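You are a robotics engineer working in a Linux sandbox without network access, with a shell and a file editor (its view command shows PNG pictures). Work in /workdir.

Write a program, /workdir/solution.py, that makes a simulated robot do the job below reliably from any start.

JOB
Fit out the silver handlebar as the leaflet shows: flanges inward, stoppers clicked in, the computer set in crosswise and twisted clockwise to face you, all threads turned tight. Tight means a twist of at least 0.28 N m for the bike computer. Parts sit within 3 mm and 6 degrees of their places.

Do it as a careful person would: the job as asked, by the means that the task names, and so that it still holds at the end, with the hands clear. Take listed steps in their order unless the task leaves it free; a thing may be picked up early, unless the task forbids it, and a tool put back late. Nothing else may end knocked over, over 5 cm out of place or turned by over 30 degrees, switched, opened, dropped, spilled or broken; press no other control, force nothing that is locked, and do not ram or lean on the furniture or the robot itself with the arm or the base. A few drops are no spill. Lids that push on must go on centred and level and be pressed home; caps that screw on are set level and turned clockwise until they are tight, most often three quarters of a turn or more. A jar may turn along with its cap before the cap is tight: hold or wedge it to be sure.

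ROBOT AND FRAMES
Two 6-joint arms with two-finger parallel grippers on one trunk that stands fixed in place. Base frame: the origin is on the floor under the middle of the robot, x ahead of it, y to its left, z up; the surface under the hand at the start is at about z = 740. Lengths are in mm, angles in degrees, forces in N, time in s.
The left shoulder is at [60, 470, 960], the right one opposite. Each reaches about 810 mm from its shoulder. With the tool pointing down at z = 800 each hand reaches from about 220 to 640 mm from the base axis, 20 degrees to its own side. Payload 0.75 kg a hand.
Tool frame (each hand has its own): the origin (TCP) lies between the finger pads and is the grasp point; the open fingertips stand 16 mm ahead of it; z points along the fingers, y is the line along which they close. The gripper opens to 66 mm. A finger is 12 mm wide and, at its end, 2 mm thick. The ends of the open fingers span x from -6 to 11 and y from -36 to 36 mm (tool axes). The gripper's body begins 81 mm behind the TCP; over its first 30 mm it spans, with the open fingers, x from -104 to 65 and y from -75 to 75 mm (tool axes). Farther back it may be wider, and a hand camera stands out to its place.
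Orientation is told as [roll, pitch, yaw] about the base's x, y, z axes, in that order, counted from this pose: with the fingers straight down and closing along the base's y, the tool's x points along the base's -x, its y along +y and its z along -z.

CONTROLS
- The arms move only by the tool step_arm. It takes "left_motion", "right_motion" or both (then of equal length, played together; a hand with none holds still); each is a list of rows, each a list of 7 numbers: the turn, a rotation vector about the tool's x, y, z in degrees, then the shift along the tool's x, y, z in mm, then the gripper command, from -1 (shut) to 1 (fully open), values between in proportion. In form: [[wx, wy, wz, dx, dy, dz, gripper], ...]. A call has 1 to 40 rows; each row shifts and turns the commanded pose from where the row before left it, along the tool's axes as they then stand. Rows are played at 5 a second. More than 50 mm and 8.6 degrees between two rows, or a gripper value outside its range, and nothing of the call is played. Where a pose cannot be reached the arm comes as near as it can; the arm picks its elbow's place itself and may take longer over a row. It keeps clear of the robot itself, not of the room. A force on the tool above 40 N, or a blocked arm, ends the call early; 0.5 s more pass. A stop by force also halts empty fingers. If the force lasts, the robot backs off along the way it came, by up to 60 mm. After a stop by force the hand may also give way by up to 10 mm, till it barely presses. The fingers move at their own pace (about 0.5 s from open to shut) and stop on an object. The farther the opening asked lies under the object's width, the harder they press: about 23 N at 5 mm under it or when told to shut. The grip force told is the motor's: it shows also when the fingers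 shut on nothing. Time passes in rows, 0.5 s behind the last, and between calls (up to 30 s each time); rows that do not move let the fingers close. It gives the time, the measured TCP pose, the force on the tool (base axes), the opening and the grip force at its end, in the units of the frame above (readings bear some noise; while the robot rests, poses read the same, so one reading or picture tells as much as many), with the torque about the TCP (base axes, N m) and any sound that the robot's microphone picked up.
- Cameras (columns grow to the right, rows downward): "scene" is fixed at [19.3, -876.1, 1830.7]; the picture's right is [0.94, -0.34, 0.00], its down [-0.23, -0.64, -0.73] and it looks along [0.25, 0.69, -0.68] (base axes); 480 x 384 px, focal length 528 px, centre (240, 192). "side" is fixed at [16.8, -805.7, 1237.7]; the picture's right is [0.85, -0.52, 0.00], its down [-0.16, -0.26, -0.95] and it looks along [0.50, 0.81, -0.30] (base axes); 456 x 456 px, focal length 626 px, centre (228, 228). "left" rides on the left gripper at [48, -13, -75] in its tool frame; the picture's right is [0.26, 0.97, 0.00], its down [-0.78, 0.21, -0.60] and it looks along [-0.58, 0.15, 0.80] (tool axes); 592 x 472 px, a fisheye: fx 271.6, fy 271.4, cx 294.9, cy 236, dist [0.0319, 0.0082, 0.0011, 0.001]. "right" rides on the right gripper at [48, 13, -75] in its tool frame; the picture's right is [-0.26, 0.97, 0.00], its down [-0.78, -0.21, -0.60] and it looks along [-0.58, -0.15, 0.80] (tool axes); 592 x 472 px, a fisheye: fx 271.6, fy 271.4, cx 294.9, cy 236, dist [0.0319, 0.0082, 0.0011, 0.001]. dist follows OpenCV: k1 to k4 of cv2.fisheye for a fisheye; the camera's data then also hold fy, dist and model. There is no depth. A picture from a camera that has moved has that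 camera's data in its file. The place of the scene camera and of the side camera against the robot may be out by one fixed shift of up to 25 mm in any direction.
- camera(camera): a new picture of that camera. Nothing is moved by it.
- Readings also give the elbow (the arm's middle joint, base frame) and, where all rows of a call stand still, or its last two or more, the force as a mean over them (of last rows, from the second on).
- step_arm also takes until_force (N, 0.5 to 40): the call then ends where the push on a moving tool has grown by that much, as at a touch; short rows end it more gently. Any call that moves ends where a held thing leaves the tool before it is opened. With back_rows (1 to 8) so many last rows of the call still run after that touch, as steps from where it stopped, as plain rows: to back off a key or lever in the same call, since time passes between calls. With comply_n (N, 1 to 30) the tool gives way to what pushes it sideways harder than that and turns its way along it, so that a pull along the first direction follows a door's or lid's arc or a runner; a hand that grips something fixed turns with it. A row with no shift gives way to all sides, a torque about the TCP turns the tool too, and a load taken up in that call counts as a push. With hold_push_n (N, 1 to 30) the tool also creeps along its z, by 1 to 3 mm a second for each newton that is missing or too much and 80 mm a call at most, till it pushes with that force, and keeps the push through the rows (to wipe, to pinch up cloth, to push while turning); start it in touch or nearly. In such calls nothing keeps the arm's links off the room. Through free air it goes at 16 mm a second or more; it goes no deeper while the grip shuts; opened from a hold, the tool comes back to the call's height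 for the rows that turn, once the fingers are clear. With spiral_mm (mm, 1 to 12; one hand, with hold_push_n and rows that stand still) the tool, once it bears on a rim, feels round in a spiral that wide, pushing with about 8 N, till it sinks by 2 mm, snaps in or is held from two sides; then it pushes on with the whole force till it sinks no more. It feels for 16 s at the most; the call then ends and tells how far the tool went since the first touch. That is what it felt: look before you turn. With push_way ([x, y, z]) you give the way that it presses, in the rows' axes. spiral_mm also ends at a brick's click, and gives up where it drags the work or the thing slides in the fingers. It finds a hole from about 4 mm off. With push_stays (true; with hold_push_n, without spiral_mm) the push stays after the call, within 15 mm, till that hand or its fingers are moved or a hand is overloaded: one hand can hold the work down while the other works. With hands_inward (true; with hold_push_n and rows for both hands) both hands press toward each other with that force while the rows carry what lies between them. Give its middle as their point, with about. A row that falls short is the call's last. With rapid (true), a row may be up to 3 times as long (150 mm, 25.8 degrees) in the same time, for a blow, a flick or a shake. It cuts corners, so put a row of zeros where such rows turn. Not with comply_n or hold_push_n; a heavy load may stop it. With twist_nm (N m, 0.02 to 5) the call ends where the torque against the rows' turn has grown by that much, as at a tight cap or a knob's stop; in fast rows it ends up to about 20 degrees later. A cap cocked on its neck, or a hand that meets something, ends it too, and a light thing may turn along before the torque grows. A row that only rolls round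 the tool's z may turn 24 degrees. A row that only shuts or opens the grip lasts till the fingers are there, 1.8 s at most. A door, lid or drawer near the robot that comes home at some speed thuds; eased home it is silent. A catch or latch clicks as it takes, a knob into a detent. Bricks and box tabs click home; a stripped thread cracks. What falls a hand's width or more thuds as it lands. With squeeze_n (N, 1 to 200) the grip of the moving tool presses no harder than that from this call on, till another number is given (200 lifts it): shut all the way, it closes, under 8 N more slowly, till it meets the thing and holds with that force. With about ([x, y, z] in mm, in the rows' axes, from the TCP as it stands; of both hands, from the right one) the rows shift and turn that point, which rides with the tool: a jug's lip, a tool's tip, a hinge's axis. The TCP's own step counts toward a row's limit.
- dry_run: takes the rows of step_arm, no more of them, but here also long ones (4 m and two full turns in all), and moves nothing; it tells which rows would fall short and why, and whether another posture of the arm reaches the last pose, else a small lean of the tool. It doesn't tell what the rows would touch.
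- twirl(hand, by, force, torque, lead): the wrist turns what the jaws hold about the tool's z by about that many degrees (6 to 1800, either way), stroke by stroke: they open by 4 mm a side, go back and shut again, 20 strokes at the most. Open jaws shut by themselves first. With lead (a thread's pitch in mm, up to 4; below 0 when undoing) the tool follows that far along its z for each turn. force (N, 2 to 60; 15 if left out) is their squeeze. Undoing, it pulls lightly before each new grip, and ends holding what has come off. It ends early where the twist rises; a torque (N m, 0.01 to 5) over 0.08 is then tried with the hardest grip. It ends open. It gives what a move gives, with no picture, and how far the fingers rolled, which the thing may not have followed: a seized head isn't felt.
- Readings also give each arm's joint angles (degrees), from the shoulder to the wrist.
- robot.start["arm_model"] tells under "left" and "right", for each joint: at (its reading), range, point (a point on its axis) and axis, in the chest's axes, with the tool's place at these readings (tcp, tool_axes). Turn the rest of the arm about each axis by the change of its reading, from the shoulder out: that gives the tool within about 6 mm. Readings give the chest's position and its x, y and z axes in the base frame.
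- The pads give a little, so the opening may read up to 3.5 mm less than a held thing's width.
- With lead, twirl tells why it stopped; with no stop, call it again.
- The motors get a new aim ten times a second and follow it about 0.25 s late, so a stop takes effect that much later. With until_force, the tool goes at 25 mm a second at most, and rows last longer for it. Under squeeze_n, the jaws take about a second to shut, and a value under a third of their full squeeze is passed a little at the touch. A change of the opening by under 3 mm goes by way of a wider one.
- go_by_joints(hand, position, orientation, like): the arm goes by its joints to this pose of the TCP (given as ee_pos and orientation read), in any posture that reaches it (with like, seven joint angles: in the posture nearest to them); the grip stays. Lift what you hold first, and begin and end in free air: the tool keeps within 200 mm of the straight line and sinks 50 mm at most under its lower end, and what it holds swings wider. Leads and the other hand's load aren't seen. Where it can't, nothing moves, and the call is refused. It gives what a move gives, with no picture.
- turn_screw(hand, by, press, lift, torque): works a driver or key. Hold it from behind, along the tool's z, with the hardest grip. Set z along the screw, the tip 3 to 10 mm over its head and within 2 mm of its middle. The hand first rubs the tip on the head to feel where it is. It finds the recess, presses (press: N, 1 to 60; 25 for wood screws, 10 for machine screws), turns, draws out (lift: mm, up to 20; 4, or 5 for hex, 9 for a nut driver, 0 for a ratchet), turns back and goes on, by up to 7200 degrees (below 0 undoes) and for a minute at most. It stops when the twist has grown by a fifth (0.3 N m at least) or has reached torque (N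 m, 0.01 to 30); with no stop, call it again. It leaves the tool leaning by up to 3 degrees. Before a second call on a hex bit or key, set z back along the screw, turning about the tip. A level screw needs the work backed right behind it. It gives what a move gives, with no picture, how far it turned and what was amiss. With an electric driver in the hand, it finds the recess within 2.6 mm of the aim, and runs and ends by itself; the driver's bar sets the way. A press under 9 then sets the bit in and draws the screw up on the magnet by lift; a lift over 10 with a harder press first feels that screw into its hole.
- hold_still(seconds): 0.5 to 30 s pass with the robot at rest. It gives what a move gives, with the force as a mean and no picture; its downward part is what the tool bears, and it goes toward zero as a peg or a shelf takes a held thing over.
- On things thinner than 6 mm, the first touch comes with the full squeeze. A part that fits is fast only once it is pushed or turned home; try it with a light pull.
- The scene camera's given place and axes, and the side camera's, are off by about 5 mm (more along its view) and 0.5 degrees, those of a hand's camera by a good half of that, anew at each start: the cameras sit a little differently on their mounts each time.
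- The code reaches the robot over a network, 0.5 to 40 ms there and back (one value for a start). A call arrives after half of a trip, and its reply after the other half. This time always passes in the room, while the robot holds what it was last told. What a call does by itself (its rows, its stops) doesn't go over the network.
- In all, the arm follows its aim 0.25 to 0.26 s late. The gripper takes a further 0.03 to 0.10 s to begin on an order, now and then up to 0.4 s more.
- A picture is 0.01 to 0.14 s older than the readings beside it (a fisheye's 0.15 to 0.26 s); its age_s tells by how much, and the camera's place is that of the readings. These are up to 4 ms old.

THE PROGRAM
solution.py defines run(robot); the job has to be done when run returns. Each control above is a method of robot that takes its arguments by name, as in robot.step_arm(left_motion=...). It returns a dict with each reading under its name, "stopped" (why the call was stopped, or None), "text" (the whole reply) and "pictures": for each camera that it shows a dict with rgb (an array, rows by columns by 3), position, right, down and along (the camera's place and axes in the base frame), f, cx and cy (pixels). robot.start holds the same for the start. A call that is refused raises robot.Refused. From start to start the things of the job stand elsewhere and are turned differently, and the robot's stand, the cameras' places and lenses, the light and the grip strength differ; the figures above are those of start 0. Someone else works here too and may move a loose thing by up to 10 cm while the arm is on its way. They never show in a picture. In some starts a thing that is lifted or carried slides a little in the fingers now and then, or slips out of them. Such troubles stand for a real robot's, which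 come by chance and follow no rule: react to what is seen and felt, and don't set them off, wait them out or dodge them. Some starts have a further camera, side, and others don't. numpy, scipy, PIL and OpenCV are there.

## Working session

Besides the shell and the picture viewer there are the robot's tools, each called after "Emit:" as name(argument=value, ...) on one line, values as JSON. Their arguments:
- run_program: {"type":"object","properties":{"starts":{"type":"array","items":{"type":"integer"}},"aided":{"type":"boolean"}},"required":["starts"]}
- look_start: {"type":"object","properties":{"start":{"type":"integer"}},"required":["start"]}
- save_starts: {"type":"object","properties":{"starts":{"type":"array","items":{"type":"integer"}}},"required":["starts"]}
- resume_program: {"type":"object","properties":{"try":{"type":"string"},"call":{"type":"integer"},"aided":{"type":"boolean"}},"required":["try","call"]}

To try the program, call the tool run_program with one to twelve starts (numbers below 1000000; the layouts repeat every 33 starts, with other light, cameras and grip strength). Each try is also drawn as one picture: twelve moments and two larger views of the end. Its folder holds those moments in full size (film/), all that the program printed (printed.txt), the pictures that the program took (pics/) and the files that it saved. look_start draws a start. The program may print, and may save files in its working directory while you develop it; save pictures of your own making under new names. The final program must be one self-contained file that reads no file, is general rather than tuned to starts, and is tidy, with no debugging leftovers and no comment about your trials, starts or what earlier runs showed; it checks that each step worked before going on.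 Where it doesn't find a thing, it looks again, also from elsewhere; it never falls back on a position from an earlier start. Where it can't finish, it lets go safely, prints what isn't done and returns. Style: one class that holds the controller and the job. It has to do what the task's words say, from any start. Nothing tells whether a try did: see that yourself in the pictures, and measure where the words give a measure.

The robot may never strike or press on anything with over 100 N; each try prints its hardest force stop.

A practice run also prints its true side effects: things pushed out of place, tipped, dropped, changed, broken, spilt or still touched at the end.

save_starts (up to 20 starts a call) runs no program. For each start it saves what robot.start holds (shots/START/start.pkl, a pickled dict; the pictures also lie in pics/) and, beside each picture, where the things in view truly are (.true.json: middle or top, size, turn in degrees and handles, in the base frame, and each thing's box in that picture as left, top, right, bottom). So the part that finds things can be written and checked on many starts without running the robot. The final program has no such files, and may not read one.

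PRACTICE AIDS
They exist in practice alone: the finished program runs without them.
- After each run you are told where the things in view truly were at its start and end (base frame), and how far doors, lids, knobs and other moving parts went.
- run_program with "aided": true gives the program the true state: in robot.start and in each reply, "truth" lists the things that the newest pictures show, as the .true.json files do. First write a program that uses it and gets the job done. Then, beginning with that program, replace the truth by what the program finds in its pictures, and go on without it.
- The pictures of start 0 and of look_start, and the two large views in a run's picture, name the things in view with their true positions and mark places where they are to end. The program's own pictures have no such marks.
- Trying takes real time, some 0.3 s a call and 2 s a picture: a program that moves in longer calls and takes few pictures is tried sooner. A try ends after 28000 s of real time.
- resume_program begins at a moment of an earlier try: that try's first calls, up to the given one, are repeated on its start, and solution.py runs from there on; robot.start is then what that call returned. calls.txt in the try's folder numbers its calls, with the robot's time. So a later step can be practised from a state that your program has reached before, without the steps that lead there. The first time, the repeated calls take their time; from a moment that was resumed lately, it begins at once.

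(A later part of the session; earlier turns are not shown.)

```bash
cd /workdir && cat src/00_head.py src/05_shapes.py src/06_room.py src/70_job.py src/90_run.py src/dev_base.py src/full.py
```

```text
"""Fits out the handlebar: collar, grip, collar and stopper on each side, then the computer."""
import re

import cv2
import numpy as np
from scipy.ndimage import gaussian_filter, gaussian_filter1d, label, maximum_filter, maximum_filter1d, minimum_filter1d
from scipy.sparse.csgraph import dijkstra
from scipy.spatial.transform import Rotation
from scipy.special import softmax

HANDS = ("right", "left")
SIDE = {"right": -1.0, "left": 1.0}
EX, EY, EZ = np.eye(3)
DEG = np.pi / 180
TABLE = 740.0
OPEN = 66.0
RELEASE = 43.0
ATTEMPTS = 5

# Poses of the left hand, which the right one mirrors: position, yaw and lean.
SURVEY = [((330, 300, 1040), 0, 0), ((400, 170, 990), 0, -15), ((420, 200, 1000), 60, 0), ((430, 400, 950), 90, 0),
          ((430, 420, 930), 90, 30), ((330, 380, 900), 30, 10), ((330, 200, 940), 0, 25), ((320, 230, 930), -60, 0),
          ((380, 250, 980), -100, -15), ((280, 160, 960), 0, -10)]
SHIFTS = ((0, 0, 0), (-25, -30, 30), (-10, 35, 50))
PARKED = ((300, 490, 1040), 0, 0)


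def unit(v):
    v = np.asarray(v, float)
    return v / (np.linalg.norm(v, axis=-1, keepdims=True) + 1e-12)


def turn(v):
    """Rotation matrices of rotation vectors."""
    return Rotation.from_rotvec(np.array(v, float)).as_matrix()


def turn_of(R):
    return Rotation.from_matrix(np.array(R, float)).as_rotvec()


def about(axis, angle):
    """Rotation matrices about the coordinate axis 0, 1 or 2."""
    angle = np.asarray(angle, float)
    R = np.zeros(angle.shape + (3, 3))
    i, j = (axis + 1) % 3, (axis + 2) % 3
    R[..., axis, axis] = 1
    R[..., i, i] = R[..., j, j] = np.cos(angle)
    R[..., j, i] = np.sin(angle)
    R[..., i, j] = -np.sin(angle)
    return R


def frame(R=np.eye(3), p=(0, 0, 0)):
    R, p = np.asarray(R, float), np.asarray(p, float)
    T = np.zeros(np.broadcast_shapes(R.shape[:-2], p.shape[:-1]) + (4, 4))
    T[..., :3, :3], T[..., :3, 3], T[..., 3, 3] = R, p, 1
    return T


def axis_frame(p, z, y):
    """The frame at p with this z axis and its y axis as near as can be to y."""
    z = unit(z)
    x = unit(np.cross(y, z))
    return frame(np.stack([x, np.cross(z, x), z], -1), p)


def inverse(T):
    return np.linalg.inv(T)


def apply(T, points):
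    return np.asarray(points, float) @ T[:3, :3].T + T[:3, 3]


def shifted(T, by):
    return frame(p=by) @ T


def nudged(T, x):
    """T shifted by x[:3] and turned about its own origin by x[3:], both in the outer axes."""
    return frame(turn(x[3:6]) @ T[:3, :3], T[:3, 3] + x[:3])


def difference(A, B):
    """The nudge that takes B to A."""
    return np.r_[A[:3, 3] - B[:3, 3], turn_of(A[:3, :3] @ B[:3, :3].T)]


def wrap(angle):
    return (angle + np.pi) % (2 * np.pi) - np.pi


def downward(p, yaw=0.0, lean=0.0):
    """A tool pose: fingers down, leant away from the camera's side, then turned about the vertical."""
    return frame(about(2, yaw * DEG) @ about(1, np.pi - lean * DEG), p)


def holding(part, along=0.0, roll=0.0, pitch=0.0, depth=3.0):
    """The tool pose whose pads lie across the part's z axis, with the camera on the side that this axis points to."""
    across = np.array([[0, -1, 0], [0, 0, -1], [1, 0, 0]])
    return part @ frame(about(2, roll * DEG) @ across @ about(1, pitch * DEG), along * EZ) @ frame(p=(-3.5, 0, -depth))


def flush(pitch, depth):
    """Where along a collar or a stopper's head the pads lie when no finger stands out ahead of it."""
    sin, cos = np.sin(pitch * DEG), np.cos(pitch * DEG)
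    return 4.3 - max(6 * cos + (15 - depth) * sin, (11.5 - 0.24 * depth) * cos - 8 * sin)


def clasping(flip, lean, along, roll=0.0, depth=6.0):
    """The tool pose, in the computer's frame, whose pads lie on its long sides."""
    return frame(about(0, roll * DEG), (along, 0, -depth)) @ downward((0, 0, 0), flip, lean) @ frame(p=(-3.5, 0, -6))


def to_pixels(lens, points):
    """Pixels of points that are given in the frame of a fisheye camera."""
    r = np.hypot(points[..., 0], points[..., 1]) + 1e-9
    angle = np.arctan2(r, points[..., 2])
    scale = angle * np.polyval(np.r_[lens["dist"][::-1], 1], angle ** 2) / r
    return np.stack([lens["cx"] + lens["f"] * scale * points[..., 0],
                     lens["cy"] + lens["fy"] * scale * points[..., 1]], -1)


def to_rays(lens, pixels):
    x, y = (pixels[..., 0] - lens["cx"]) / lens["f"], (pixels[..., 1] - lens["cy"]) / lens["fy"]
    r = angle = np.hypot(x, y) + 1e-9
    for _ in range(6):
        angle = r / np.polyval(np.r_[lens["dist"][::-1], 1], angle ** 2)
    return np.stack([np.sin(angle) * x / r, np.sin(angle) * y / r, np.cos(angle)], -1)


def sample(image, pixels):
    flat = pixels.reshape(-1, pixels.shape[-2], 2).astype(np.float32)
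    values = cv2.remap(image, flat, None, cv2.INTER_LINEAR, borderMode=cv2.BORDER_REPLICATE)
    return values.reshape(pixels.shape[:-1] + image.shape[2:])

# A solid is a stack of tubes (from, to, inner radius, outer radius) along its own z; a core widens it to a rounded box.
# From afar it shows as a patch (colour, radius). Its postures are (tilt of z, turn from the patch's long axis, height).
COLLAR = {"name": "collar", "across": 30, "colour": "blue", "patch": ("blue", 5),
          "tubes": [(-4.35, 4.35, 11.8, 14.65), (-4.0, 4.0, 11.4, 14.95)],
          "postures": [(90, 90, 32), (180, 0, 4.5), (180, 0, 18)]
          + [(90, yaw, height) for yaw in (90, 55, 125, 20, 160) for height in (30, 15)]}
GRIP = {"name": "grip", "across": 30, "colour": "orange", "patch": ("orange", 16),
        "tubes": [(-56.8, 53.6, 11.4, 15.0), (53.6, 56.8, 11.4, 18.7)],
        "postures": [(90, yaw, height) for height in (32, 17) for yaw in (0, 180)]}
STOPPER = {"name": "stopper", "across": 30, "colour": "dark", "patch": ("dark", 7),
           "tubes": [(-4.9, -3.0, 0.0, 13.2), (-3.0, 3.0, 0.0, 14.7), (3.0, 19.5, 0.0, 8.5), (19.5, 22.1, 0.0, 6.8)],
           "postures": [(180, 0, 22), (180, 0, 31), (0, 0, 5)] + [(112, yaw, 14) for yaw in range(0, 360, 45)]}
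COMPUTER = {"name": "computer", "across": 46, "patch": ("display", 12), "tubes": [(-20.0, 0.0, 0.0, 7.0)], "core": (28.0, 16.0),
            "marks": [{"colour": "green", "tubes": [(-0.1, 0.0, 0.0, 0.3)], "core": (25.6, 17.6), "middle": (2.9, 0, 0)},
                      {"colour": "orange", "tubes": [(-0.1, 0.0, 0.0, 0.3)], "core": (1.7, 8.2), "middle": (-29.0, 0, 0)}],
            "postures": [(0, yaw + flip, 20) for yaw in (0, 25, -25, 60, -60, 90) for flip in (0, 180)]}
MOUNT = {"name": "mount", "colour": "blue", "patch": ("blue", 12),
         "tubes": [(-3.6, -1.8, 12.6, 18.8), (-5.0, -0.4, 14.0, 17.35)], "postures": [(0, 0, 140)]}
BUTTED_COLLAR = dict(COLLAR, tubes=[(-4.35, 4.35, 14.3, 14.8)], shaft=14.2)
STOPPER_HEAD = dict(STOPPER, tubes=STOPPER["tubes"][:2])
BAR_END = {"name": "bar", "colour": "metal", "tubes": [(0.0, 125.0, 0.0, 11.1)], "open": 125.0}

# What goes on each end of the bar, in order, and how far in from the end it is seated.
SEATS = (("inner collar", COLLAR, 128.7), ("grip", GRIP, 67.5), ("outer collar", COLLAR, 6.2), ("stopper", STOPPER, -4.4))

# Stages of starting a part on the bar: its tilt, its front's place (aside, up, in), the push along the bar and the push down.
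HOOKING = ((10, 0, 2.5, -5, 0, 0), (10, 0, 2.5, 0, 0, 0), (10, 0, 2.5, 0.3, 2, 0), (10, 0, 0, 2, 2.5, 2), (5, 0, 0, 4, 2.5, 1.2),
           (0, 0, 0, 6, 2.5, 0))
PLUGGING = ((0, 0, 0, -5, 0, 0), (0, 0, 0, 0, 0, 0), (0, 0, 0, 2, 2.5, 0), (0, 1.7, 1.7, 2, 3, 0), (0, -1.7, 1.7, 2, 3, 0),
            (0, -1.7, -1.7, 2, 3, 0), (0, 1.7, -1.7, 2, 3, 0), (0, 0, 0, 4, 3.5, 0))

# How high the computer's top stands over the mount's when it is set in.
SET_IN = 16.1
CROSSWISE = 90.5

# The finger as convex pieces: x, distance outward from the pad, z.
FINGER = [[(x, y, 15) for x in (-2, 9.5) for y in (0, 2)] + [(x, y, z) for x, z in ((-17, -58), (24, -46)) for y in (2, 23)],
          [(x, y, z) for x, z in ((22, -45), (30, -50), (31, -58), (22, -70), (-11, -70), (-17, -58)) for y in (2.3, 24)]]

# Points on the edges of the shut fingers, the middle of their leading edge first.
SHUT_FINGERS = np.array([(x, y * (2 + 0.29 * up), 15 - up) for up in range(30) for x in (-2 - 0.2 * up, 9.5 + 0.24 * up) for y in (0, -1, 1)])


def pierces(solid, eye, points):
    """Whether the lines from the eye through these points meet the solid (all in the solid's frame)."""
    rays = points - eye
    along = np.where(np.abs(rays[:, 2]) < 1e-6, 1e-6, rays[:, 2])
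    nearest = -(rays[:, :2] @ eye[:2]) / (rays[:, :2] ** 2).sum(1)
    met = np.zeros(len(rays), bool)
    for start, end, inner, outer in solid["tubes"]:
        t = np.sort([(start - eye[2]) / along, (end - eye[2]) / along], axis=0)
        t = np.vstack([t, np.clip(nearest, t[0], t[1])])
        off = np.abs(eye[:2] + t[..., None] * rays[:, :2]) - solid.get("core", 0)
        radius = np.linalg.norm(np.maximum(off, 0), axis=-1)
        met |= (radius.min(0) < outer) & (radius.max(0) >= inner)
    return met


def outline(solid, eye):
    """Points on the solid's silhouette as seen from the eye, and the outward direction at each."""
    core, middle = np.r_[solid.get("core", (0, 0)), 0], solid.get("middle", 0)
    eye = eye - middle
    angle = (np.arange(48) + 0.5) * np.pi / 24
    radial = np.c_[np.cos(angle), np.sin(angle), np.zeros(48)]
    points, tangents = [], []
    for start, end, inner, outer in solid["tubes"]:
        for z in {start, end} - {solid.get("open")}:
            for radius in (radius for radius in (inner, outer) if radius > 1):
                points.append(radius * radial + z * EZ)
                tangents.append(np.cross(EZ, radial))
            for k in (0, 1) if core.any() else ():
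                for side in (-1, 1):
                    run = np.arange(1.2 - core[k], core[k] - 1, 1.5)[:, None] * np.eye(3)[k]
                    points.append(run + side * (core[1 - k] + outer) * np.eye(3)[1 - k] + z * EZ)
                    tangents.append(np.tile(np.eye(3)[k], (len(run), 1)))
        if not core.any() and np.hypot(*eye[:2]) > outer:
            z = np.arange(start + 1, end - 0.5, 2.0)[:, None] * EZ
            for side in (-1, 1):
                limb = np.arctan2(eye[1], eye[0]) + side * np.arccos(outer / np.hypot(*eye[:2]))
                points.append(z + outer * np.array([np.cos(limb), np.sin(limb), 0]))
                tangents.append(np.tile(EZ, (len(z), 1)))
    points = np.vstack(points)
    normals = unit(np.cross(points - eye, np.vstack(tangents)))
    side = pierces(solid, eye, points - 0.25 * normals) * 1 - pierces(solid, eye, points + 0.25 * normals)
    if "shaft" in solid:
        rays = (points - eye)[:, :2]
        nearest = -(rays @ eye[:2]) / (rays ** 2).sum(1)
        side *= (nearest > 1) | (np.linalg.norm(eye[:2] + nearest[:, None] * rays, axis=1) > solid["shaft"])
    return points[side != 0] + middle, (normals * side[:, None])[side != 0]


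def block(T, half, radius=0.0):
    """An obstacle: a box around T whose outline in T's x and y is widened by the radius."""
    return np.r_[inverse(T)[:3].ravel(), half, radius]


def rod(a, b, radius):
    a, b = np.asarray(a, float), np.asarray(b, float)
    return block(axis_frame((a + b) / 2, b - a, (0.3, 0.5, 0.8)), (0, 0, np.linalg.norm(b - a) / 2), radius)


def blocks_of(solid, T):
    return [block(T @ frame(p=(start + end) / 2 * EZ), (*solid.get("core", (0, 0)), (end - start) / 2), outer)
            for start, end, _, outer in solid["tubes"]]


def distances(blocks, points):
    """From each point to the nearest obstacle; below zero inside it."""
    blocks = np.asarray(blocks, np.float32)
    flat = points.reshape(-1, 3).astype(np.float32)
    gaps = []
    for some in np.array_split(flat, len(flat) // 400 + 1):
        x, y, z = (np.abs(blocks[:, 4 * k:4 * k + 3] @ some.T + blocks[:, 4 * k + 3, None]) - blocks[:, 12 + k, None] for k in range(3))
        side = np.sqrt(np.maximum(x, 0) ** 2 + np.maximum(y, 0) ** 2) + np.minimum(np.maximum(x, y), 0) - blocks[:, 15, None]
        gaps.append((np.sqrt(np.maximum(side, 0) ** 2 + np.maximum(z, 0) ** 2) + np.minimum(np.maximum(side, z), 0)).min(0))
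    return np.concatenate(gaps).reshape(points.shape[:-1])


def balls_of(solid, T):
    """Balls (x, y, z, radius) that stand in for a carried solid."""
    x, y = solid.get("core", (0, 0))
    ring = np.unique([(i * x, j * y) for i in (-1, 0, 1) for j in (-1, 1)], axis=0)
    balls = []
    for start, end, _, outer in solid["tubes"]:
        radius = min(outer, max((end - start) / 2, 4))
        spokes = about(2, np.arange(8) * np.pi / 4)[:, :2, 0] * (outer - radius) if outer > radius + 1 else np.zeros((1, 2))
        for z in np.linspace(min(start + radius, (start + end) / 2), max(end - radius, (start + end) / 2), int((end - start) / 14) + 1):
            balls += [(*(apply(T, (*(c + s), z))), radius) for c in ring for s in spokes]
    return np.array(balls)


# The table, and the robot's own platform.
ROOM = [block(frame(p=(500, 0, TABLE - 100)), (1000, 2000, 100)), block(frame(p=(-300, 0, TABLE)), (482, 2000, 103))]

# The hand as balls (x, y, z, radius) in the tool frame; a finger's y counts outward from its pad.
FINGER_BALLS = np.array([(x, y, z, r) for xs, y, z, r in (
    ((-0.5, 8), 1.2, 13.5, 1.5), ((-1, 8.5), 2.3, 8.5, 2.5), ((-1.5, 9), 3.3, 3, 3.4), ((-2, 10), 5, -4, 4.6),
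    ((-2, 11), 7.5, -13, 6.5), ((-2, 12), 11, -27, 9), ((-5, 18), 13, -47, 12), ((-3, 14), 15, -64, 13)) for x in xs])
HAND_BALLS = np.array([(x, y, -86, 12) for x in (-26, 10) for y in (-44, -22, 0, 22, 44)]
                      + [(x, y, z, 7) for x in (-31, -8, 15) for y in (-69, -58, 58, 69) for z in (-82, -90)]
                      + [(50, y, -80, 16) for y in (-13, 13)] + [(40, 0, -105, 24), (0, 0, -115, 33), (0, 0, -148, 34), (0, 0, -195, 40)]
                      + [(x, y, -115, 21) for x in (-92, -65, -38) for y in (-15, 15)])


def bar_end(side):
    """An end of the bar in the stand's frame: z points inward along it, y up."""
    return axis_frame((-104, side * 358, -16.3), (np.sin(6 * DEG), -side * np.cos(6 * DEG), 0), EZ)


def stand_blocks(S):
    """The stand with the bar and its levers; S lies in the middle of the computer mount's top."""
    rods = [((-135, 0, -140), (-135, 0, 12), 21), ((-135, 0, -15), (-58, 0, -15), 19), ((-80, -23, -15), (-80, 23, -15), 23),
            ((-80, -38, -15), (-80, -24, -15), 21), ((-62, -31, -11), (-28, -28, -11), 7), ((-32, -29, -11), (-10, -8, -11), 7),
            ((0, 0, -14), (0, 0, 0), 18), ((-80, -75, -15), (-80, 75, -15), 16)]
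    for side in (-1, 1):
        rods += [(np.multiply(a, (1, side, 1)), np.multiply(b, (1, side, 1)), radius) for a, b, radius in (
            ((-80, 70, -15), (-80, 125, -15), 14), ((-80, 120, -15), (-105, 358, -15), 11.5), ((-89, 208, -15), (-91, 225, -15), 16),
            ((-88, 216, -17), (-50, 216, -27), 11), ((-55, 163, -25), (-52, 228, -27), 13), ((-48, 220, -30), (-43, 306, -47), 7))]
    return [rod(apply(S, a), apply(S, b), radius) for a, b, radius in rods] + [block(S @ frame(p=(-135, 0, -140)), (52, 62, 8))]


def rest_blocks(G):
    """The rest that bears a grip at G (z toward the flange, y up): board, two rails and a cup."""
    return [block(G @ frame(p=(0, -26, -37)), (30, 6, 150)), rod(apply(G, (0, -20, -171)), apply(G, (0, 1, -171)), 14),
            *(block(G @ frame(p=(x, -16, -9)), (1.5, 4.5, 118)) for x in (-10, 10))]



    # ------------------------------------------------------------------ the job

    def free_hands(self):
        """Lets go of what the hands hold, on the bar or the mount where it is, else on the table, and parks them."""
        for hand in HANDS:
            part = self.held[hand]
            if part is not None and "seat" not in part:
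                self.lay_aside(hand)
            elif part is not None:
                self.relax(hand)
                part["pose"], self.held[hand] = self.carried(hand), None
                self.fingers(hand, part["solid"]["across"] + 14)
                self.slide(hand, self.approach(self.tool(hand), [40])[0])
        for hand in HANDS:
            self.park(hand)

    def persist(self, step, *arguments):
        """Carries out a step; after a mishap it looks over the table again and tries anew. Tells whether it worked."""
        for attempt in range(ATTEMPTS):
            try:
                if self.upset:
                    self.free_hands()
                    self.take_stock(self.survey(SHIFTS[attempt % len(SHIFTS)]))
                self.upset = True
                step(*arguments)
                self.upset = False
                return True
            except self.troubles as trouble:
                print(f"Trouble: {trouble}.")
        return False

    def run(self):
        chains = [[(f"the {hand} {name}", self.fit_part, hand, solid, seat) for name, solid, seat in SEATS] for hand in HANDS]
        chains.append([("the computer", self.fit_computer)])
        try:
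            self.get_bearings()
            for steps in chains:
                while steps and self.persist(*steps[0][1:]):
                    print(f"Fitted {steps.pop(0)[0]}.")
                    self.mark("step%d" % (9 - sum(map(len, chains))))
            self.free_hands()
        except self.troubles as trouble:
            print(f"Giving up: {trouble}.")
        if any(chains):
            print(f"Not done: {', '.join(step[0] for steps in chains for step in steps)}.")


def run(robot):
    HandlebarJob(robot).run()


import pickle, time, os
np.set_printoptions(precision=2,suppress=True,linewidth=200)
class Counted:
    def __init__(s,robot,n=0): s.r=robot; s.n=n; s.start=robot.start; s.Refused=getattr(robot,'Refused',Exception)
    def __getattr__(s,name):
        f=getattr(s.r,name)
        def g(**k):
            s.n+=1; r=f(**k)
            if 'truth' in r: s.truth=r['truth']
            return r
        return g
class Dev(HandlebarJob):
    def __init__(s,robot):
        s.hist=[]; s.views=[]; s.t0=time.time()
        super().__init__(Counted(robot)); s.start={k:v for k,v in robot.start.items()}
    def take(s,reply):
        super().take(reply)
        s.hist.append(({k:v for k,v in reply.items() if k not in('pictures','truth')},{h:s.aim[h].copy() for h in HANDS},{h:s.q[h].copy() for h in HANDS}))
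        if reply['stopped']: print('  STOPPED',s.robot.n,reply['stopped'][:150])
    def look(s,hand,rested=False):
        v=super().look(hand,rested); v['n']=len(s.views); v['time']=s.reply['time_s']; v['call']=s.robot.n; v['truth']=s.robot.__dict__.get('truth'); s.views.append(dict(v,fix=v['fix'])); return v
    def calibrate(s,views):
        r=super().calibrate(views)
        for v in views: s.views[v['n']]['fix']=v['fix']
        return r
    def dump(s,name='log.pkl'):
        keep=('hand','rgb','q','width','lens','fix','n','time','call','truth')
        for v in s.views:
            for k in list(v):
                if k not in keep: del v[k]
        d={k:v for k,v in s.__dict__.items() if k not in('robot','troubles')}; d['calls']=s.robot.n
        pickle.dump(d,open(name,'wb'))
    def mark(s,name):
        V=s.views; s.views=[]; s.dump(name+'.pkl'); s.views=V; print('MARK',name,'call',s.robot.n,'t',s.reply['time_s'])
    @classmethod
    def resume(c,robot,path):
        s=c.__new__(c); s.__dict__.update(pickle.load(open('/workdir/runs/'+path+'.pkl','rb'))); s.robot=Counted(robot,s.calls); s.troubles=(RuntimeError,)
        if 'sag' in s.__dict__:
            del s.sag; s.anchored={}
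            for h in HANDS: s.anchor(h)
        return s
    def note(s,solid,middle,T,share): s.__dict__.setdefault('notes',[]).append((solid['name'],middle,T,share))
    def tell(s,h,tag,T=None):
        print(' ',tag,'#%d'%s.robot.n,s.tool(h)[:3,3] if T is None else difference(s.tool(h),T)*np.repeat([1,1/DEG],3),'F',s.reply[h+'_force'],'w',s.reply[h+'_width'])
    def say(s,h,tag='',ref=None):
        r=s.reply; T=s.tool(h); t=r['text']; snd=[l for l in t.split('\n') if 'sound' in l or 'heard' in l]
        print(tag,'#%d'%s.robot.n,T[:3,3] if ref is None else difference(inverse(ref[0])@T,inverse(ref[0])@ref[1])*np.repeat([1,1/DEG],3),'F',np.array(r[h+'_force']) if ref is None else np.array(r[h+'_force'])@ref[0][:3,:3],'w',r[h+'_width'],*snd)
def relink(j):
    for p in j.parts: p['solid']={s['name']:s for s in (COLLAR,GRIP,STOPPER,COMPUTER)}[p['solid']['name']]
    return j
def tr(j,name):
    t=[t for t in j.views[-1]['truth'] or [] if t['name']==name]; return (t[0]['centre'],t[0]['yaw'],t[0]['tilt']) if t else None
import builtins, traceback, sys
def print(*a,**k):
    with open('dbg.txt','a') as f:
        builtins.print(*a,file=f,**k)
        if sys.exc_info()[0] not in (None,RuntimeError): traceback.print_exc(file=f)
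    if a and str(a[0]).startswith(('Trouble','Giving','Not done','!')): builtins.print(*a)
def run(robot):
    j=Dev(robot)
    try: j.run()
    except Exception as e: print('! CRASH',repr(e)[:150],traceback.extract_tb(e.__traceback__)[-1].name)
    finally: j.dump()
```

```bash
cd /workdir && cat src/10_arm.py src/20_calib.py
```

```text
class HandlebarJob:
    SEAT_SPREAD = np.r_[4, 4, 5, np.full(3, 0.3 * DEG)]
    FRICTION = np.array([0.24, 0.14, 0.19, 0.1, 0.08, 0.25]) * DEG
    STIFFNESS = np.array([80, 150, 150, 70, 85, 11]) * 1000.0
    WEIGHT_GIVE = np.array([[0, 1.6, 0, 0, 0, 0], [0, 0.55, 2.0, 0, 0, 0], [0, 1.4, 0, 9.0, 4.7, 60]]) * DEG / 1000
    VIEW_SPREAD = np.r_[np.full(3, 0.4), np.full(3, 0.06 * DEG)]

    def __init__(self, robot):
        self.robot = robot
        self.troubles = (RuntimeError, ValueError, IndexError, cv2.error, robot.Refused)
        self.reply, self.heard, self.upset = robot.start, [], False
        self.shoulder, self.limits, self.q, self.aim = {}, {}, {}, {}
        self.offset, self.mount, self.lens = {}, {}, {}
        self.opening = dict.fromkeys(HANDS, OPEN)
        self.stand, self.socket, self.ends, self.stand_blocks = None, None, {}, ROOM
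        self.fixed, self.fixtures, self.rests = ROOM, ROOM, []
        self.parts, self.held = [], dict.fromkeys(HANDS)
        for hand in HANDS:
            self.learn_arm(hand)

    # ------------------------------------------------------------------ kinematics

    def learn_arm(self, hand):
        start = self.robot.start
        model = start["arm_model"][hand]
        point = np.array(model["point"])
        self.shoulder[hand] = point[1] + start["chest position"]
        self.links = np.linalg.norm([point[3] - point[1], point[5] - point[3], model["tcp"] - point[5]], axis=1)
        self.offset[hand] = np.zeros(6)
        self.q[hand] = self.joints(hand, self.reading(hand))
        self.anchor(hand)
        used = [0, 1, 3, 4, 5, 6]
        zero = (self.q[hand] - np.array(model["at"])[used] * DEG) * [0, 1, 1, 0, 0, 0]
        self.limits[hand] = (np.array(model["range"])[used] * DEG).T + zero
        picture = start["pictures"][hand]
        self.lens[hand] = {k: np.array(picture[k], float) for k in ("f", "fy", "cx", "cy", "dist")}
        self.mount[hand] = inverse(self.reading(hand)) @ axis_frame(picture["position"], picture["along"], picture["down"])

    def reading(self, hand):
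        R = Rotation.from_euler("xyz", self.reply[hand + "_orientation"], degrees=True).as_matrix()
        return frame(R @ about(1, np.pi), self.reply[hand + "_ee_pos"])

    def chain(self, hand, q):
        """Elbow, wrist, tool pose and joint axes for one or many sets of joint angles."""
        q = np.asarray(q, float)
        waist = about(2, q[..., 0])
        upper = waist @ about(1, q[..., 1])
        fore = upper @ about(1, q[..., 2])
        rolled = fore @ about(2, q[..., 3])
        R = rolled @ about(1, q[..., 4]) @ about(2, q[..., 5])
        elbow = self.shoulder[hand] + self.links[0] * upper[..., 2]
        wrist = elbow + self.links[1] * fore[..., 2]
        axes = np.stack([waist[..., 2], waist[..., 1], waist[..., 1], fore[..., 2], rolled[..., 1], R[..., 2]], -2)
        return elbow, wrist, frame(R, wrist + self.links[2] * R[..., 2]), axes

    def pose(self, hand, q):
        return self.chain(hand, q)[2]

    def jacobian(self, hand, q):
        elbow, wrist, T, axes = self.chain(hand, q)
        pivots = np.array([self.shoulder[hand]] * 2 + [elbow] + [wrist] * 3)
        return np.vstack([np.cross(axes, T[:3, 3] - pivots).T, axes.T])

    def joints(self, hand, T):
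        """Joint angles for one or many tool poses; out of reach, the elbow's angle is zero."""
        a, b, c = self.links
        w = T[..., :3, 3] - c * T[..., :3, 2] - self.shoulder[hand]
        reach = np.linalg.norm(w, axis=-1)
        waist = np.arctan2(w[..., 1], w[..., 0])
        bend = np.arccos(np.clip((reach ** 2 - a * a - b * b) / (2 * a * b), -1, 1))
        lift = np.arccos(w[..., 2] / reach) - np.arctan2(b * np.sin(bend), a + b * np.cos(bend))
        R = np.swapaxes(about(2, waist) @ about(1, lift + bend), -1, -2) @ T[..., :3, :3]
        return np.stack([waist, lift, bend, np.arctan2(R[..., 1, 2], R[..., 0, 2]),
                         np.arccos(np.clip(R[..., 2, 2], -1, 1)), np.arctan2(R[..., 2, 1], -R[..., 2, 0])], -1)

    def true_q(self, hand):
        return self.q[hand] + self.offset[hand]

    def tool(self, hand):
        """Where the tool truly is, by the calibrated model."""
        return self.pose(hand, self.true_q(hand))

    def carried(self, hand):
        """The held part's pose."""
        return self.tool(hand) @ self.held[hand]["in_hand"]

    # ------------------------------------------------------------------ motion

    def take(self, reply):
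        self.reply = reply
        for hand in HANDS:
            self.q[hand] = self.joints(hand, self.reading(hand))
        for line in reply["text"].splitlines():
            self.heard += re.findall("snap|pop", line) if "heard" in line else []

    def play(self, aims, **options):
        """Commands each hand through its list of motor angles, a row for each; tells why it stopped."""
        count = max(len(path) for path in aims.values())
        for first in range(0, count, 40):
            motion = {}
            for hand, path in aims.items():
                rows, before = [], self.pose(hand, self.aim[hand])
                for k in range(first, min(first + 40, count)):
                    self.aim[hand] = np.array(path[min(k, len(path) - 1)], float)
                    after = self.pose(hand, self.aim[hand])
                    step = inverse(before) @ after
                    row = np.r_[turn_of(step[:3, :3]) / DEG, step[:3, 3], 2 * self.opening[hand] / OPEN - 1]
                    rows.append([round(float(v), 5) for v in row])
                    before = after
                motion[hand + "_motion"] = rows
            self.take(self.robot.step_arm(**motion, **options))
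            for hand in aims if self.reply["stopped"] else ():
                self.anchor(hand)
            for hand, part in self.held.items():
                if part is not None and self.reply[hand + "_width"] < part["solid"]["across"] / 2:
                    part["pose"], self.held[hand] = self.carried(hand), None
                    raise RuntimeError(f"the {part['solid']['name']} slipped out of the {hand} hand")
            if self.reply["stopped"]:
                break
        return self.reply["stopped"]

    def spaced(self, hand, waypoints, step=35.0, turn_step=8.0):
        """A path through waypoints in joint space, in rows of at most these mm and degrees."""
        path = []
        for a, b in zip(waypoints[:-1], waypoints[1:]):
            T = self.pose(hand, np.linspace(a, b, 9))
            mm = np.linalg.norm(np.diff(T[:, :3, 3], axis=0), axis=1).max()
            angle = np.linalg.norm(turn_of(np.swapaxes(T[:-1, :3, :3], 1, 2) @ T[1:, :3, :3]), axis=1).max()
            count = int(np.ceil(8 * max(mm / step, max(angle, np.abs(b - a).max() / 8) / DEG / turn_step, 1e-6)))
            path += list(np.linspace(a, b, count + 1)[1:])
        return path

    def sag(self, hand, q):
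        """By how much the motors' aim has to lie past q to bear the arm's weight."""
        elbow, wrist, T, axes = self.chain(hand, q)
        pivots = np.stack([0 * elbow + self.shoulder[hand]] * 2 + [elbow] + [wrist] * 3, -2)
        weights = (elbow, wrist, wrist + T[..., :3, :3] @ [-10, 0, 100])
        return sum(give * np.cross(axes, at[..., None, :] - pivots)[..., 2] for give, at in zip(self.WEIGHT_GIVE, weights))

    def anchor(self, hand):
        """After a call that has moved the motors' aim by itself, takes that aim to lie where the arm is."""
        self.aim[hand] = self.q[hand] + self.sag(hand, self.q[hand])

    def follow(self, paths, free=True, **options):
        """Takes the hands along paths of true joint angles, aiming past each row by the joints' sag and friction."""
        aims, due = {}, {}
        for hand, path in paths.items():
            path = np.array(path) - self.offset[hand]
            rows, due[hand] = [self.aim[hand]], self.q[hand]
            for q, sag in zip(path, self.sag(hand, path)):
                friction = self.FRICTION + np.abs(sag) / 2
                middle = q + friction * np.tanh((q - due[hand]) / (0.05 * DEG))
                due[hand] = np.clip(due[hand], middle - friction, middle + friction)
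                rows.append(middle + sag)
            aims[hand] = self.spaced(hand, rows, 48, 8.4)
        stopped = self.play(aims, **options)
        for hand in paths if free and not stopped else ():
            miss = self.q[hand] - due[hand]
            self.aim[hand] = self.aim[hand] + miss * np.clip(np.abs(miss) / (0.8 * DEG), 0.3, 1)
        return stopped

    def line(self, hand, T, step=10.0, turn_step=4.0):
        """The joint path of a straight move of the tool to T."""
        start = self.tool(hand)
        x = difference(T, start)
        count = int(np.ceil(max(np.linalg.norm(x[:3]) / step, np.linalg.norm(x[3:]) / DEG / turn_step, 1e-6)))
        poses = np.array([nudged(start, x * k / count) for k in range(1, count + 1)])
        return np.unwrap(np.vstack([self.true_q(hand), self.joints(hand, poses)]), axis=0)[1:]

    def slide(self, hand, T, step=10.0, **options):
        return self.follow({hand: self.line(hand, T, step)}, **options)

    def settle(self, hand, T, within=0.6, tries=6):
        """Corrects the pose in free air until the tool is at T."""
        for _ in range(tries):
            miss = difference(T, self.tool(hand))
            if np.linalg.norm(miss[:3]) < within and np.linalg.norm(miss[3:]) < within * DEG:
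                return True
            self.slide(hand, T)
        return False

    def loaded(self, hand, T, force, at):
        """The joint angles to aim at for a tool, held back at T, to bear at that point with this force and no other."""
        q = self.joints(hand, T)
        return q + self.jacobian(hand, q).T @ np.r_[force, np.cross(at - T[:3, 3], force)] / self.STIFFNESS

    def press(self, hand, T, force, at):
        return self.follow({hand: [self.loaded(hand, T, force * share, at) for share in np.linspace(0, 1, 5)]}, free=False)

    def relax(self, hand):
        """Takes the load off the arm where it stands."""
        self.slide(hand, self.tool(hand), free=False)

    def rest(self, hand, rows=2):
        self.play({hand: [self.aim[hand]] * rows})

    def fingers(self, hand, opening, **options):
        """Opens or shuts the fingers; gives the width they end at."""
        self.opening[hand] = opening
        self.play({hand: [self.aim[hand]] * 3}, **options)
        return self.reply[hand + "_width"]

    # ------------------------------------------------------------------ pictures

    def look(self, hand, rested=False):
        """A picture of the hand's camera, taken at rest, with the state of the arm."""
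        if not rested:
            self.rest(hand, 1)
        rgb = np.array(self.robot.camera(camera=hand)["pictures"][hand]["rgb"], np.uint8)
        return {"hand": hand, "rgb": rgb, "q": self.q[hand].copy(), "width": float(self.reply[hand + "_width"]),
                "lens": self.lens[hand], "fix": np.zeros(6)}

    def camera(self, view):
        hand = view["hand"]
        return nudged(self.pose(hand, view["q"] + self.offset[hand]) @ self.mount[hand], view["fix"])

    # ------------------------------------------------------------------ self-calibration

    def features(self, view):
        grey = cv2.cvtColor(view["rgb"], cv2.COLOR_RGB2GRAY)
        usable = cv2.erode(self.unhidden(view), np.ones((13, 13), np.uint8))
        keys, words = cv2.SIFT_create(1500, contrastThreshold=0.008).detectAndCompute(grey, usable)
        pixels = np.array([k.pt for k in keys]) - 0.25
        colour = sample(cv2.blur(view["rgb"], (9, 9)), pixels[None])[0] + 1.0
        tint = np.log(colour[:, :2] / colour[:, 1:])
        plain = np.linalg.norm(tint - np.median(tint, axis=0), axis=1) < 0.05
        return to_rays(view["lens"], pixels), np.sqrt(words / words.sum(1, keepdims=True)), plain

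    @staticmethod
    def matches(features, cameras, gate):
        """Features seen in two pictures: the pictures' numbers, both rays, and whether they are grey."""
        found = []
        for i, (rays_i, words_i, plain) in enumerate(features):
            for j, (rays_j, words_j, _) in enumerate(features[:i]):
                base = cameras[j][:3, 3] - cameras[i][:3, 3]
                if not 15 < np.linalg.norm(base) < 380:
                    continue
                across = unit(np.cross(rays_i @ cameras[i][:3, :3].T, base)) @ cameras[j][:3, :3]
                alike = words_i @ words_j.T
                alike[np.abs(across.astype(np.float32) @ rays_j.T.astype(np.float32)) > gate] = 0
                own, best = np.arange(len(alike)), alike.argmax(1)
                mutual, first = alike.argmax(0)[best] == own, 1 - alike[own, best]
                alike[own, best] = 0
                good = mutual & (first < 0.55 * (1 - alike.max(1))) & (first < 0.08)
                found += [(i, j, rays_i[k], rays_j[best[k]], plain[k]) for k in own[good]]
        return [np.array(column) for column in zip(*found)]

    @staticmethod
    def match_errors(A, B, rays_a, rays_b):
        """Per match, in radians: how far the rays miss each other and the table; and where they meet."""
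        a, b = np.einsum("nij,nj->ni", A[:, :3, :3], rays_a), np.einsum("nij,nj->ni", B[:, :3, :3], rays_b)
        base = B[:, :3, 3] - A[:, :3, 3]
        across_a, across_b = np.cross(a, base), np.cross(b, base)
        miss = (across_a * b).sum(1) / np.sqrt((across_a ** 2).sum(1) + (across_b ** 2).sum(1))
        normal = np.cross(a, b)
        meet = A[:, :3, 3] + a * (-(across_b * normal).sum(1) / (normal ** 2).sum(1))[:, None]
        on_table = A[:, :3, 3] + a * ((TABLE - A[:, 2, 3]) / np.minimum(a[:, 2], -0.05))[:, None]
        height = (np.cross(unit(on_table - B[:, :3, 3]), b) * unit(across_a)).sum(1) / 1.5
        return np.stack([miss, height], 1), meet

    def calibrate(self, views):
        """Finds the joints' zero errors and the cameras' seats from what overlapping pictures share.

        Gives the number of matches that agree with the table's height, and the matched points in the room."""
        count = len(views)
        seats = dict(self.mount)
        spread = np.r_[np.tile(np.r_[np.array([1, .6, .6, 2.5, 2.5, 2.5]) * DEG, self.SEAT_SPREAD], 2),
                       np.tile(self.VIEW_SPREAD, count)]

        def cameras(x):
            for k, hand in enumerate(HANDS):
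                self.offset[hand] = x[12 * k:12 * k + 6]
                self.mount[hand] = nudged(seats[hand], x[12 * k + 6:12 * k + 12])
            for view, fix in zip(views, x[24:].reshape(-1, 6)):
                view["fix"] = fix
            return np.array([self.camera(view) for view in views])

        def adjust(x, found, on_table, scales):
            a, b, rays_a, rays_b = found[:4]
            columns = np.concatenate([6 * a[:, None] + np.arange(6), 6 * b[:, None] + np.arange(6)], 1)
            tiny = np.diag([1e-3] * 3 + [1e-6] * 3)
            for scale in scales:
                C = cameras(x)
                chain = np.c_[np.zeros((6 * count, 24)), np.eye(6 * count)]
                for k in range(24):
                    moved = cameras(x + 1e-5 * np.eye(len(x))[k])
                    chain[:, k] = np.concatenate([difference(m, c) for m, c in zip(moved, C)]) / 1e-5
                errors = self.match_errors(C[a], C[b], rays_a, rays_b)[0]
                J = np.zeros((len(a), 2, 12))
                for k, step in enumerate(tiny):
                    moved = np.array([nudged(c, step) for c in C])
                    J[..., k] = (self.match_errors(moved[a], C[b], rays_a, rays_b)[0] - errors) / step[k]
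                    J[..., 6 + k] = (self.match_errors(C[a], moved[b], rays_a, rays_b)[0] - errors) / step[k]
                weight = np.c_[np.ones(len(a)), on_table] / (1 + (errors / scale) ** 2) ** 2 / (1.5 * scale) ** 2
                weight[:, 1] *= np.abs(errors[:, 0]) < 2 * scale
                H, g = np.zeros((6 * count, 6 * count)), np.zeros(6 * count)
                np.add.at(H, (columns[:, :, None], columns[:, None, :]), np.einsum("nri,nr,nrj->nij", J, weight, J))
                np.add.at(g, columns, np.einsum("nri,nr->ni", J, weight * errors))
                x = x - np.linalg.solve(chain.T @ H @ chain + np.diag(spread ** -2), chain.T @ g + x / spread ** 2)
            C = cameras(x)
            return (x,) + self.match_errors(C[a], C[b], rays_a, rays_b)

        features = [self.features(view) for view in views]
        x = np.zeros(len(spread))
        found = self.matches(features, cameras(x), 0.2)
        x, errors, meet = adjust(x, found, np.zeros(len(found[0])), np.geomspace(0.1, 0.002, 10))
        found = self.matches(features, cameras(x), 0.012)
        x, errors, meet = adjust(x, found, np.zeros(len(found[0])), [0.003, 0.002])
        on_table = (found[4] & (np.abs(meet - [470, 0, TABLE]) < [210, 520, 20]).all(1) & (np.abs(errors[:, 0]) < 0.003))
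        x, errors, meet = adjust(x, found, on_table, [0.03, 0.015, 0.008, 0.004, 0.002, 0.0015, 0.0015, 0.0015])
        return int((np.abs(errors[on_table]) < 0.003).all(1).sum()), meet[np.abs(errors[:, 0]) < 0.003]
```

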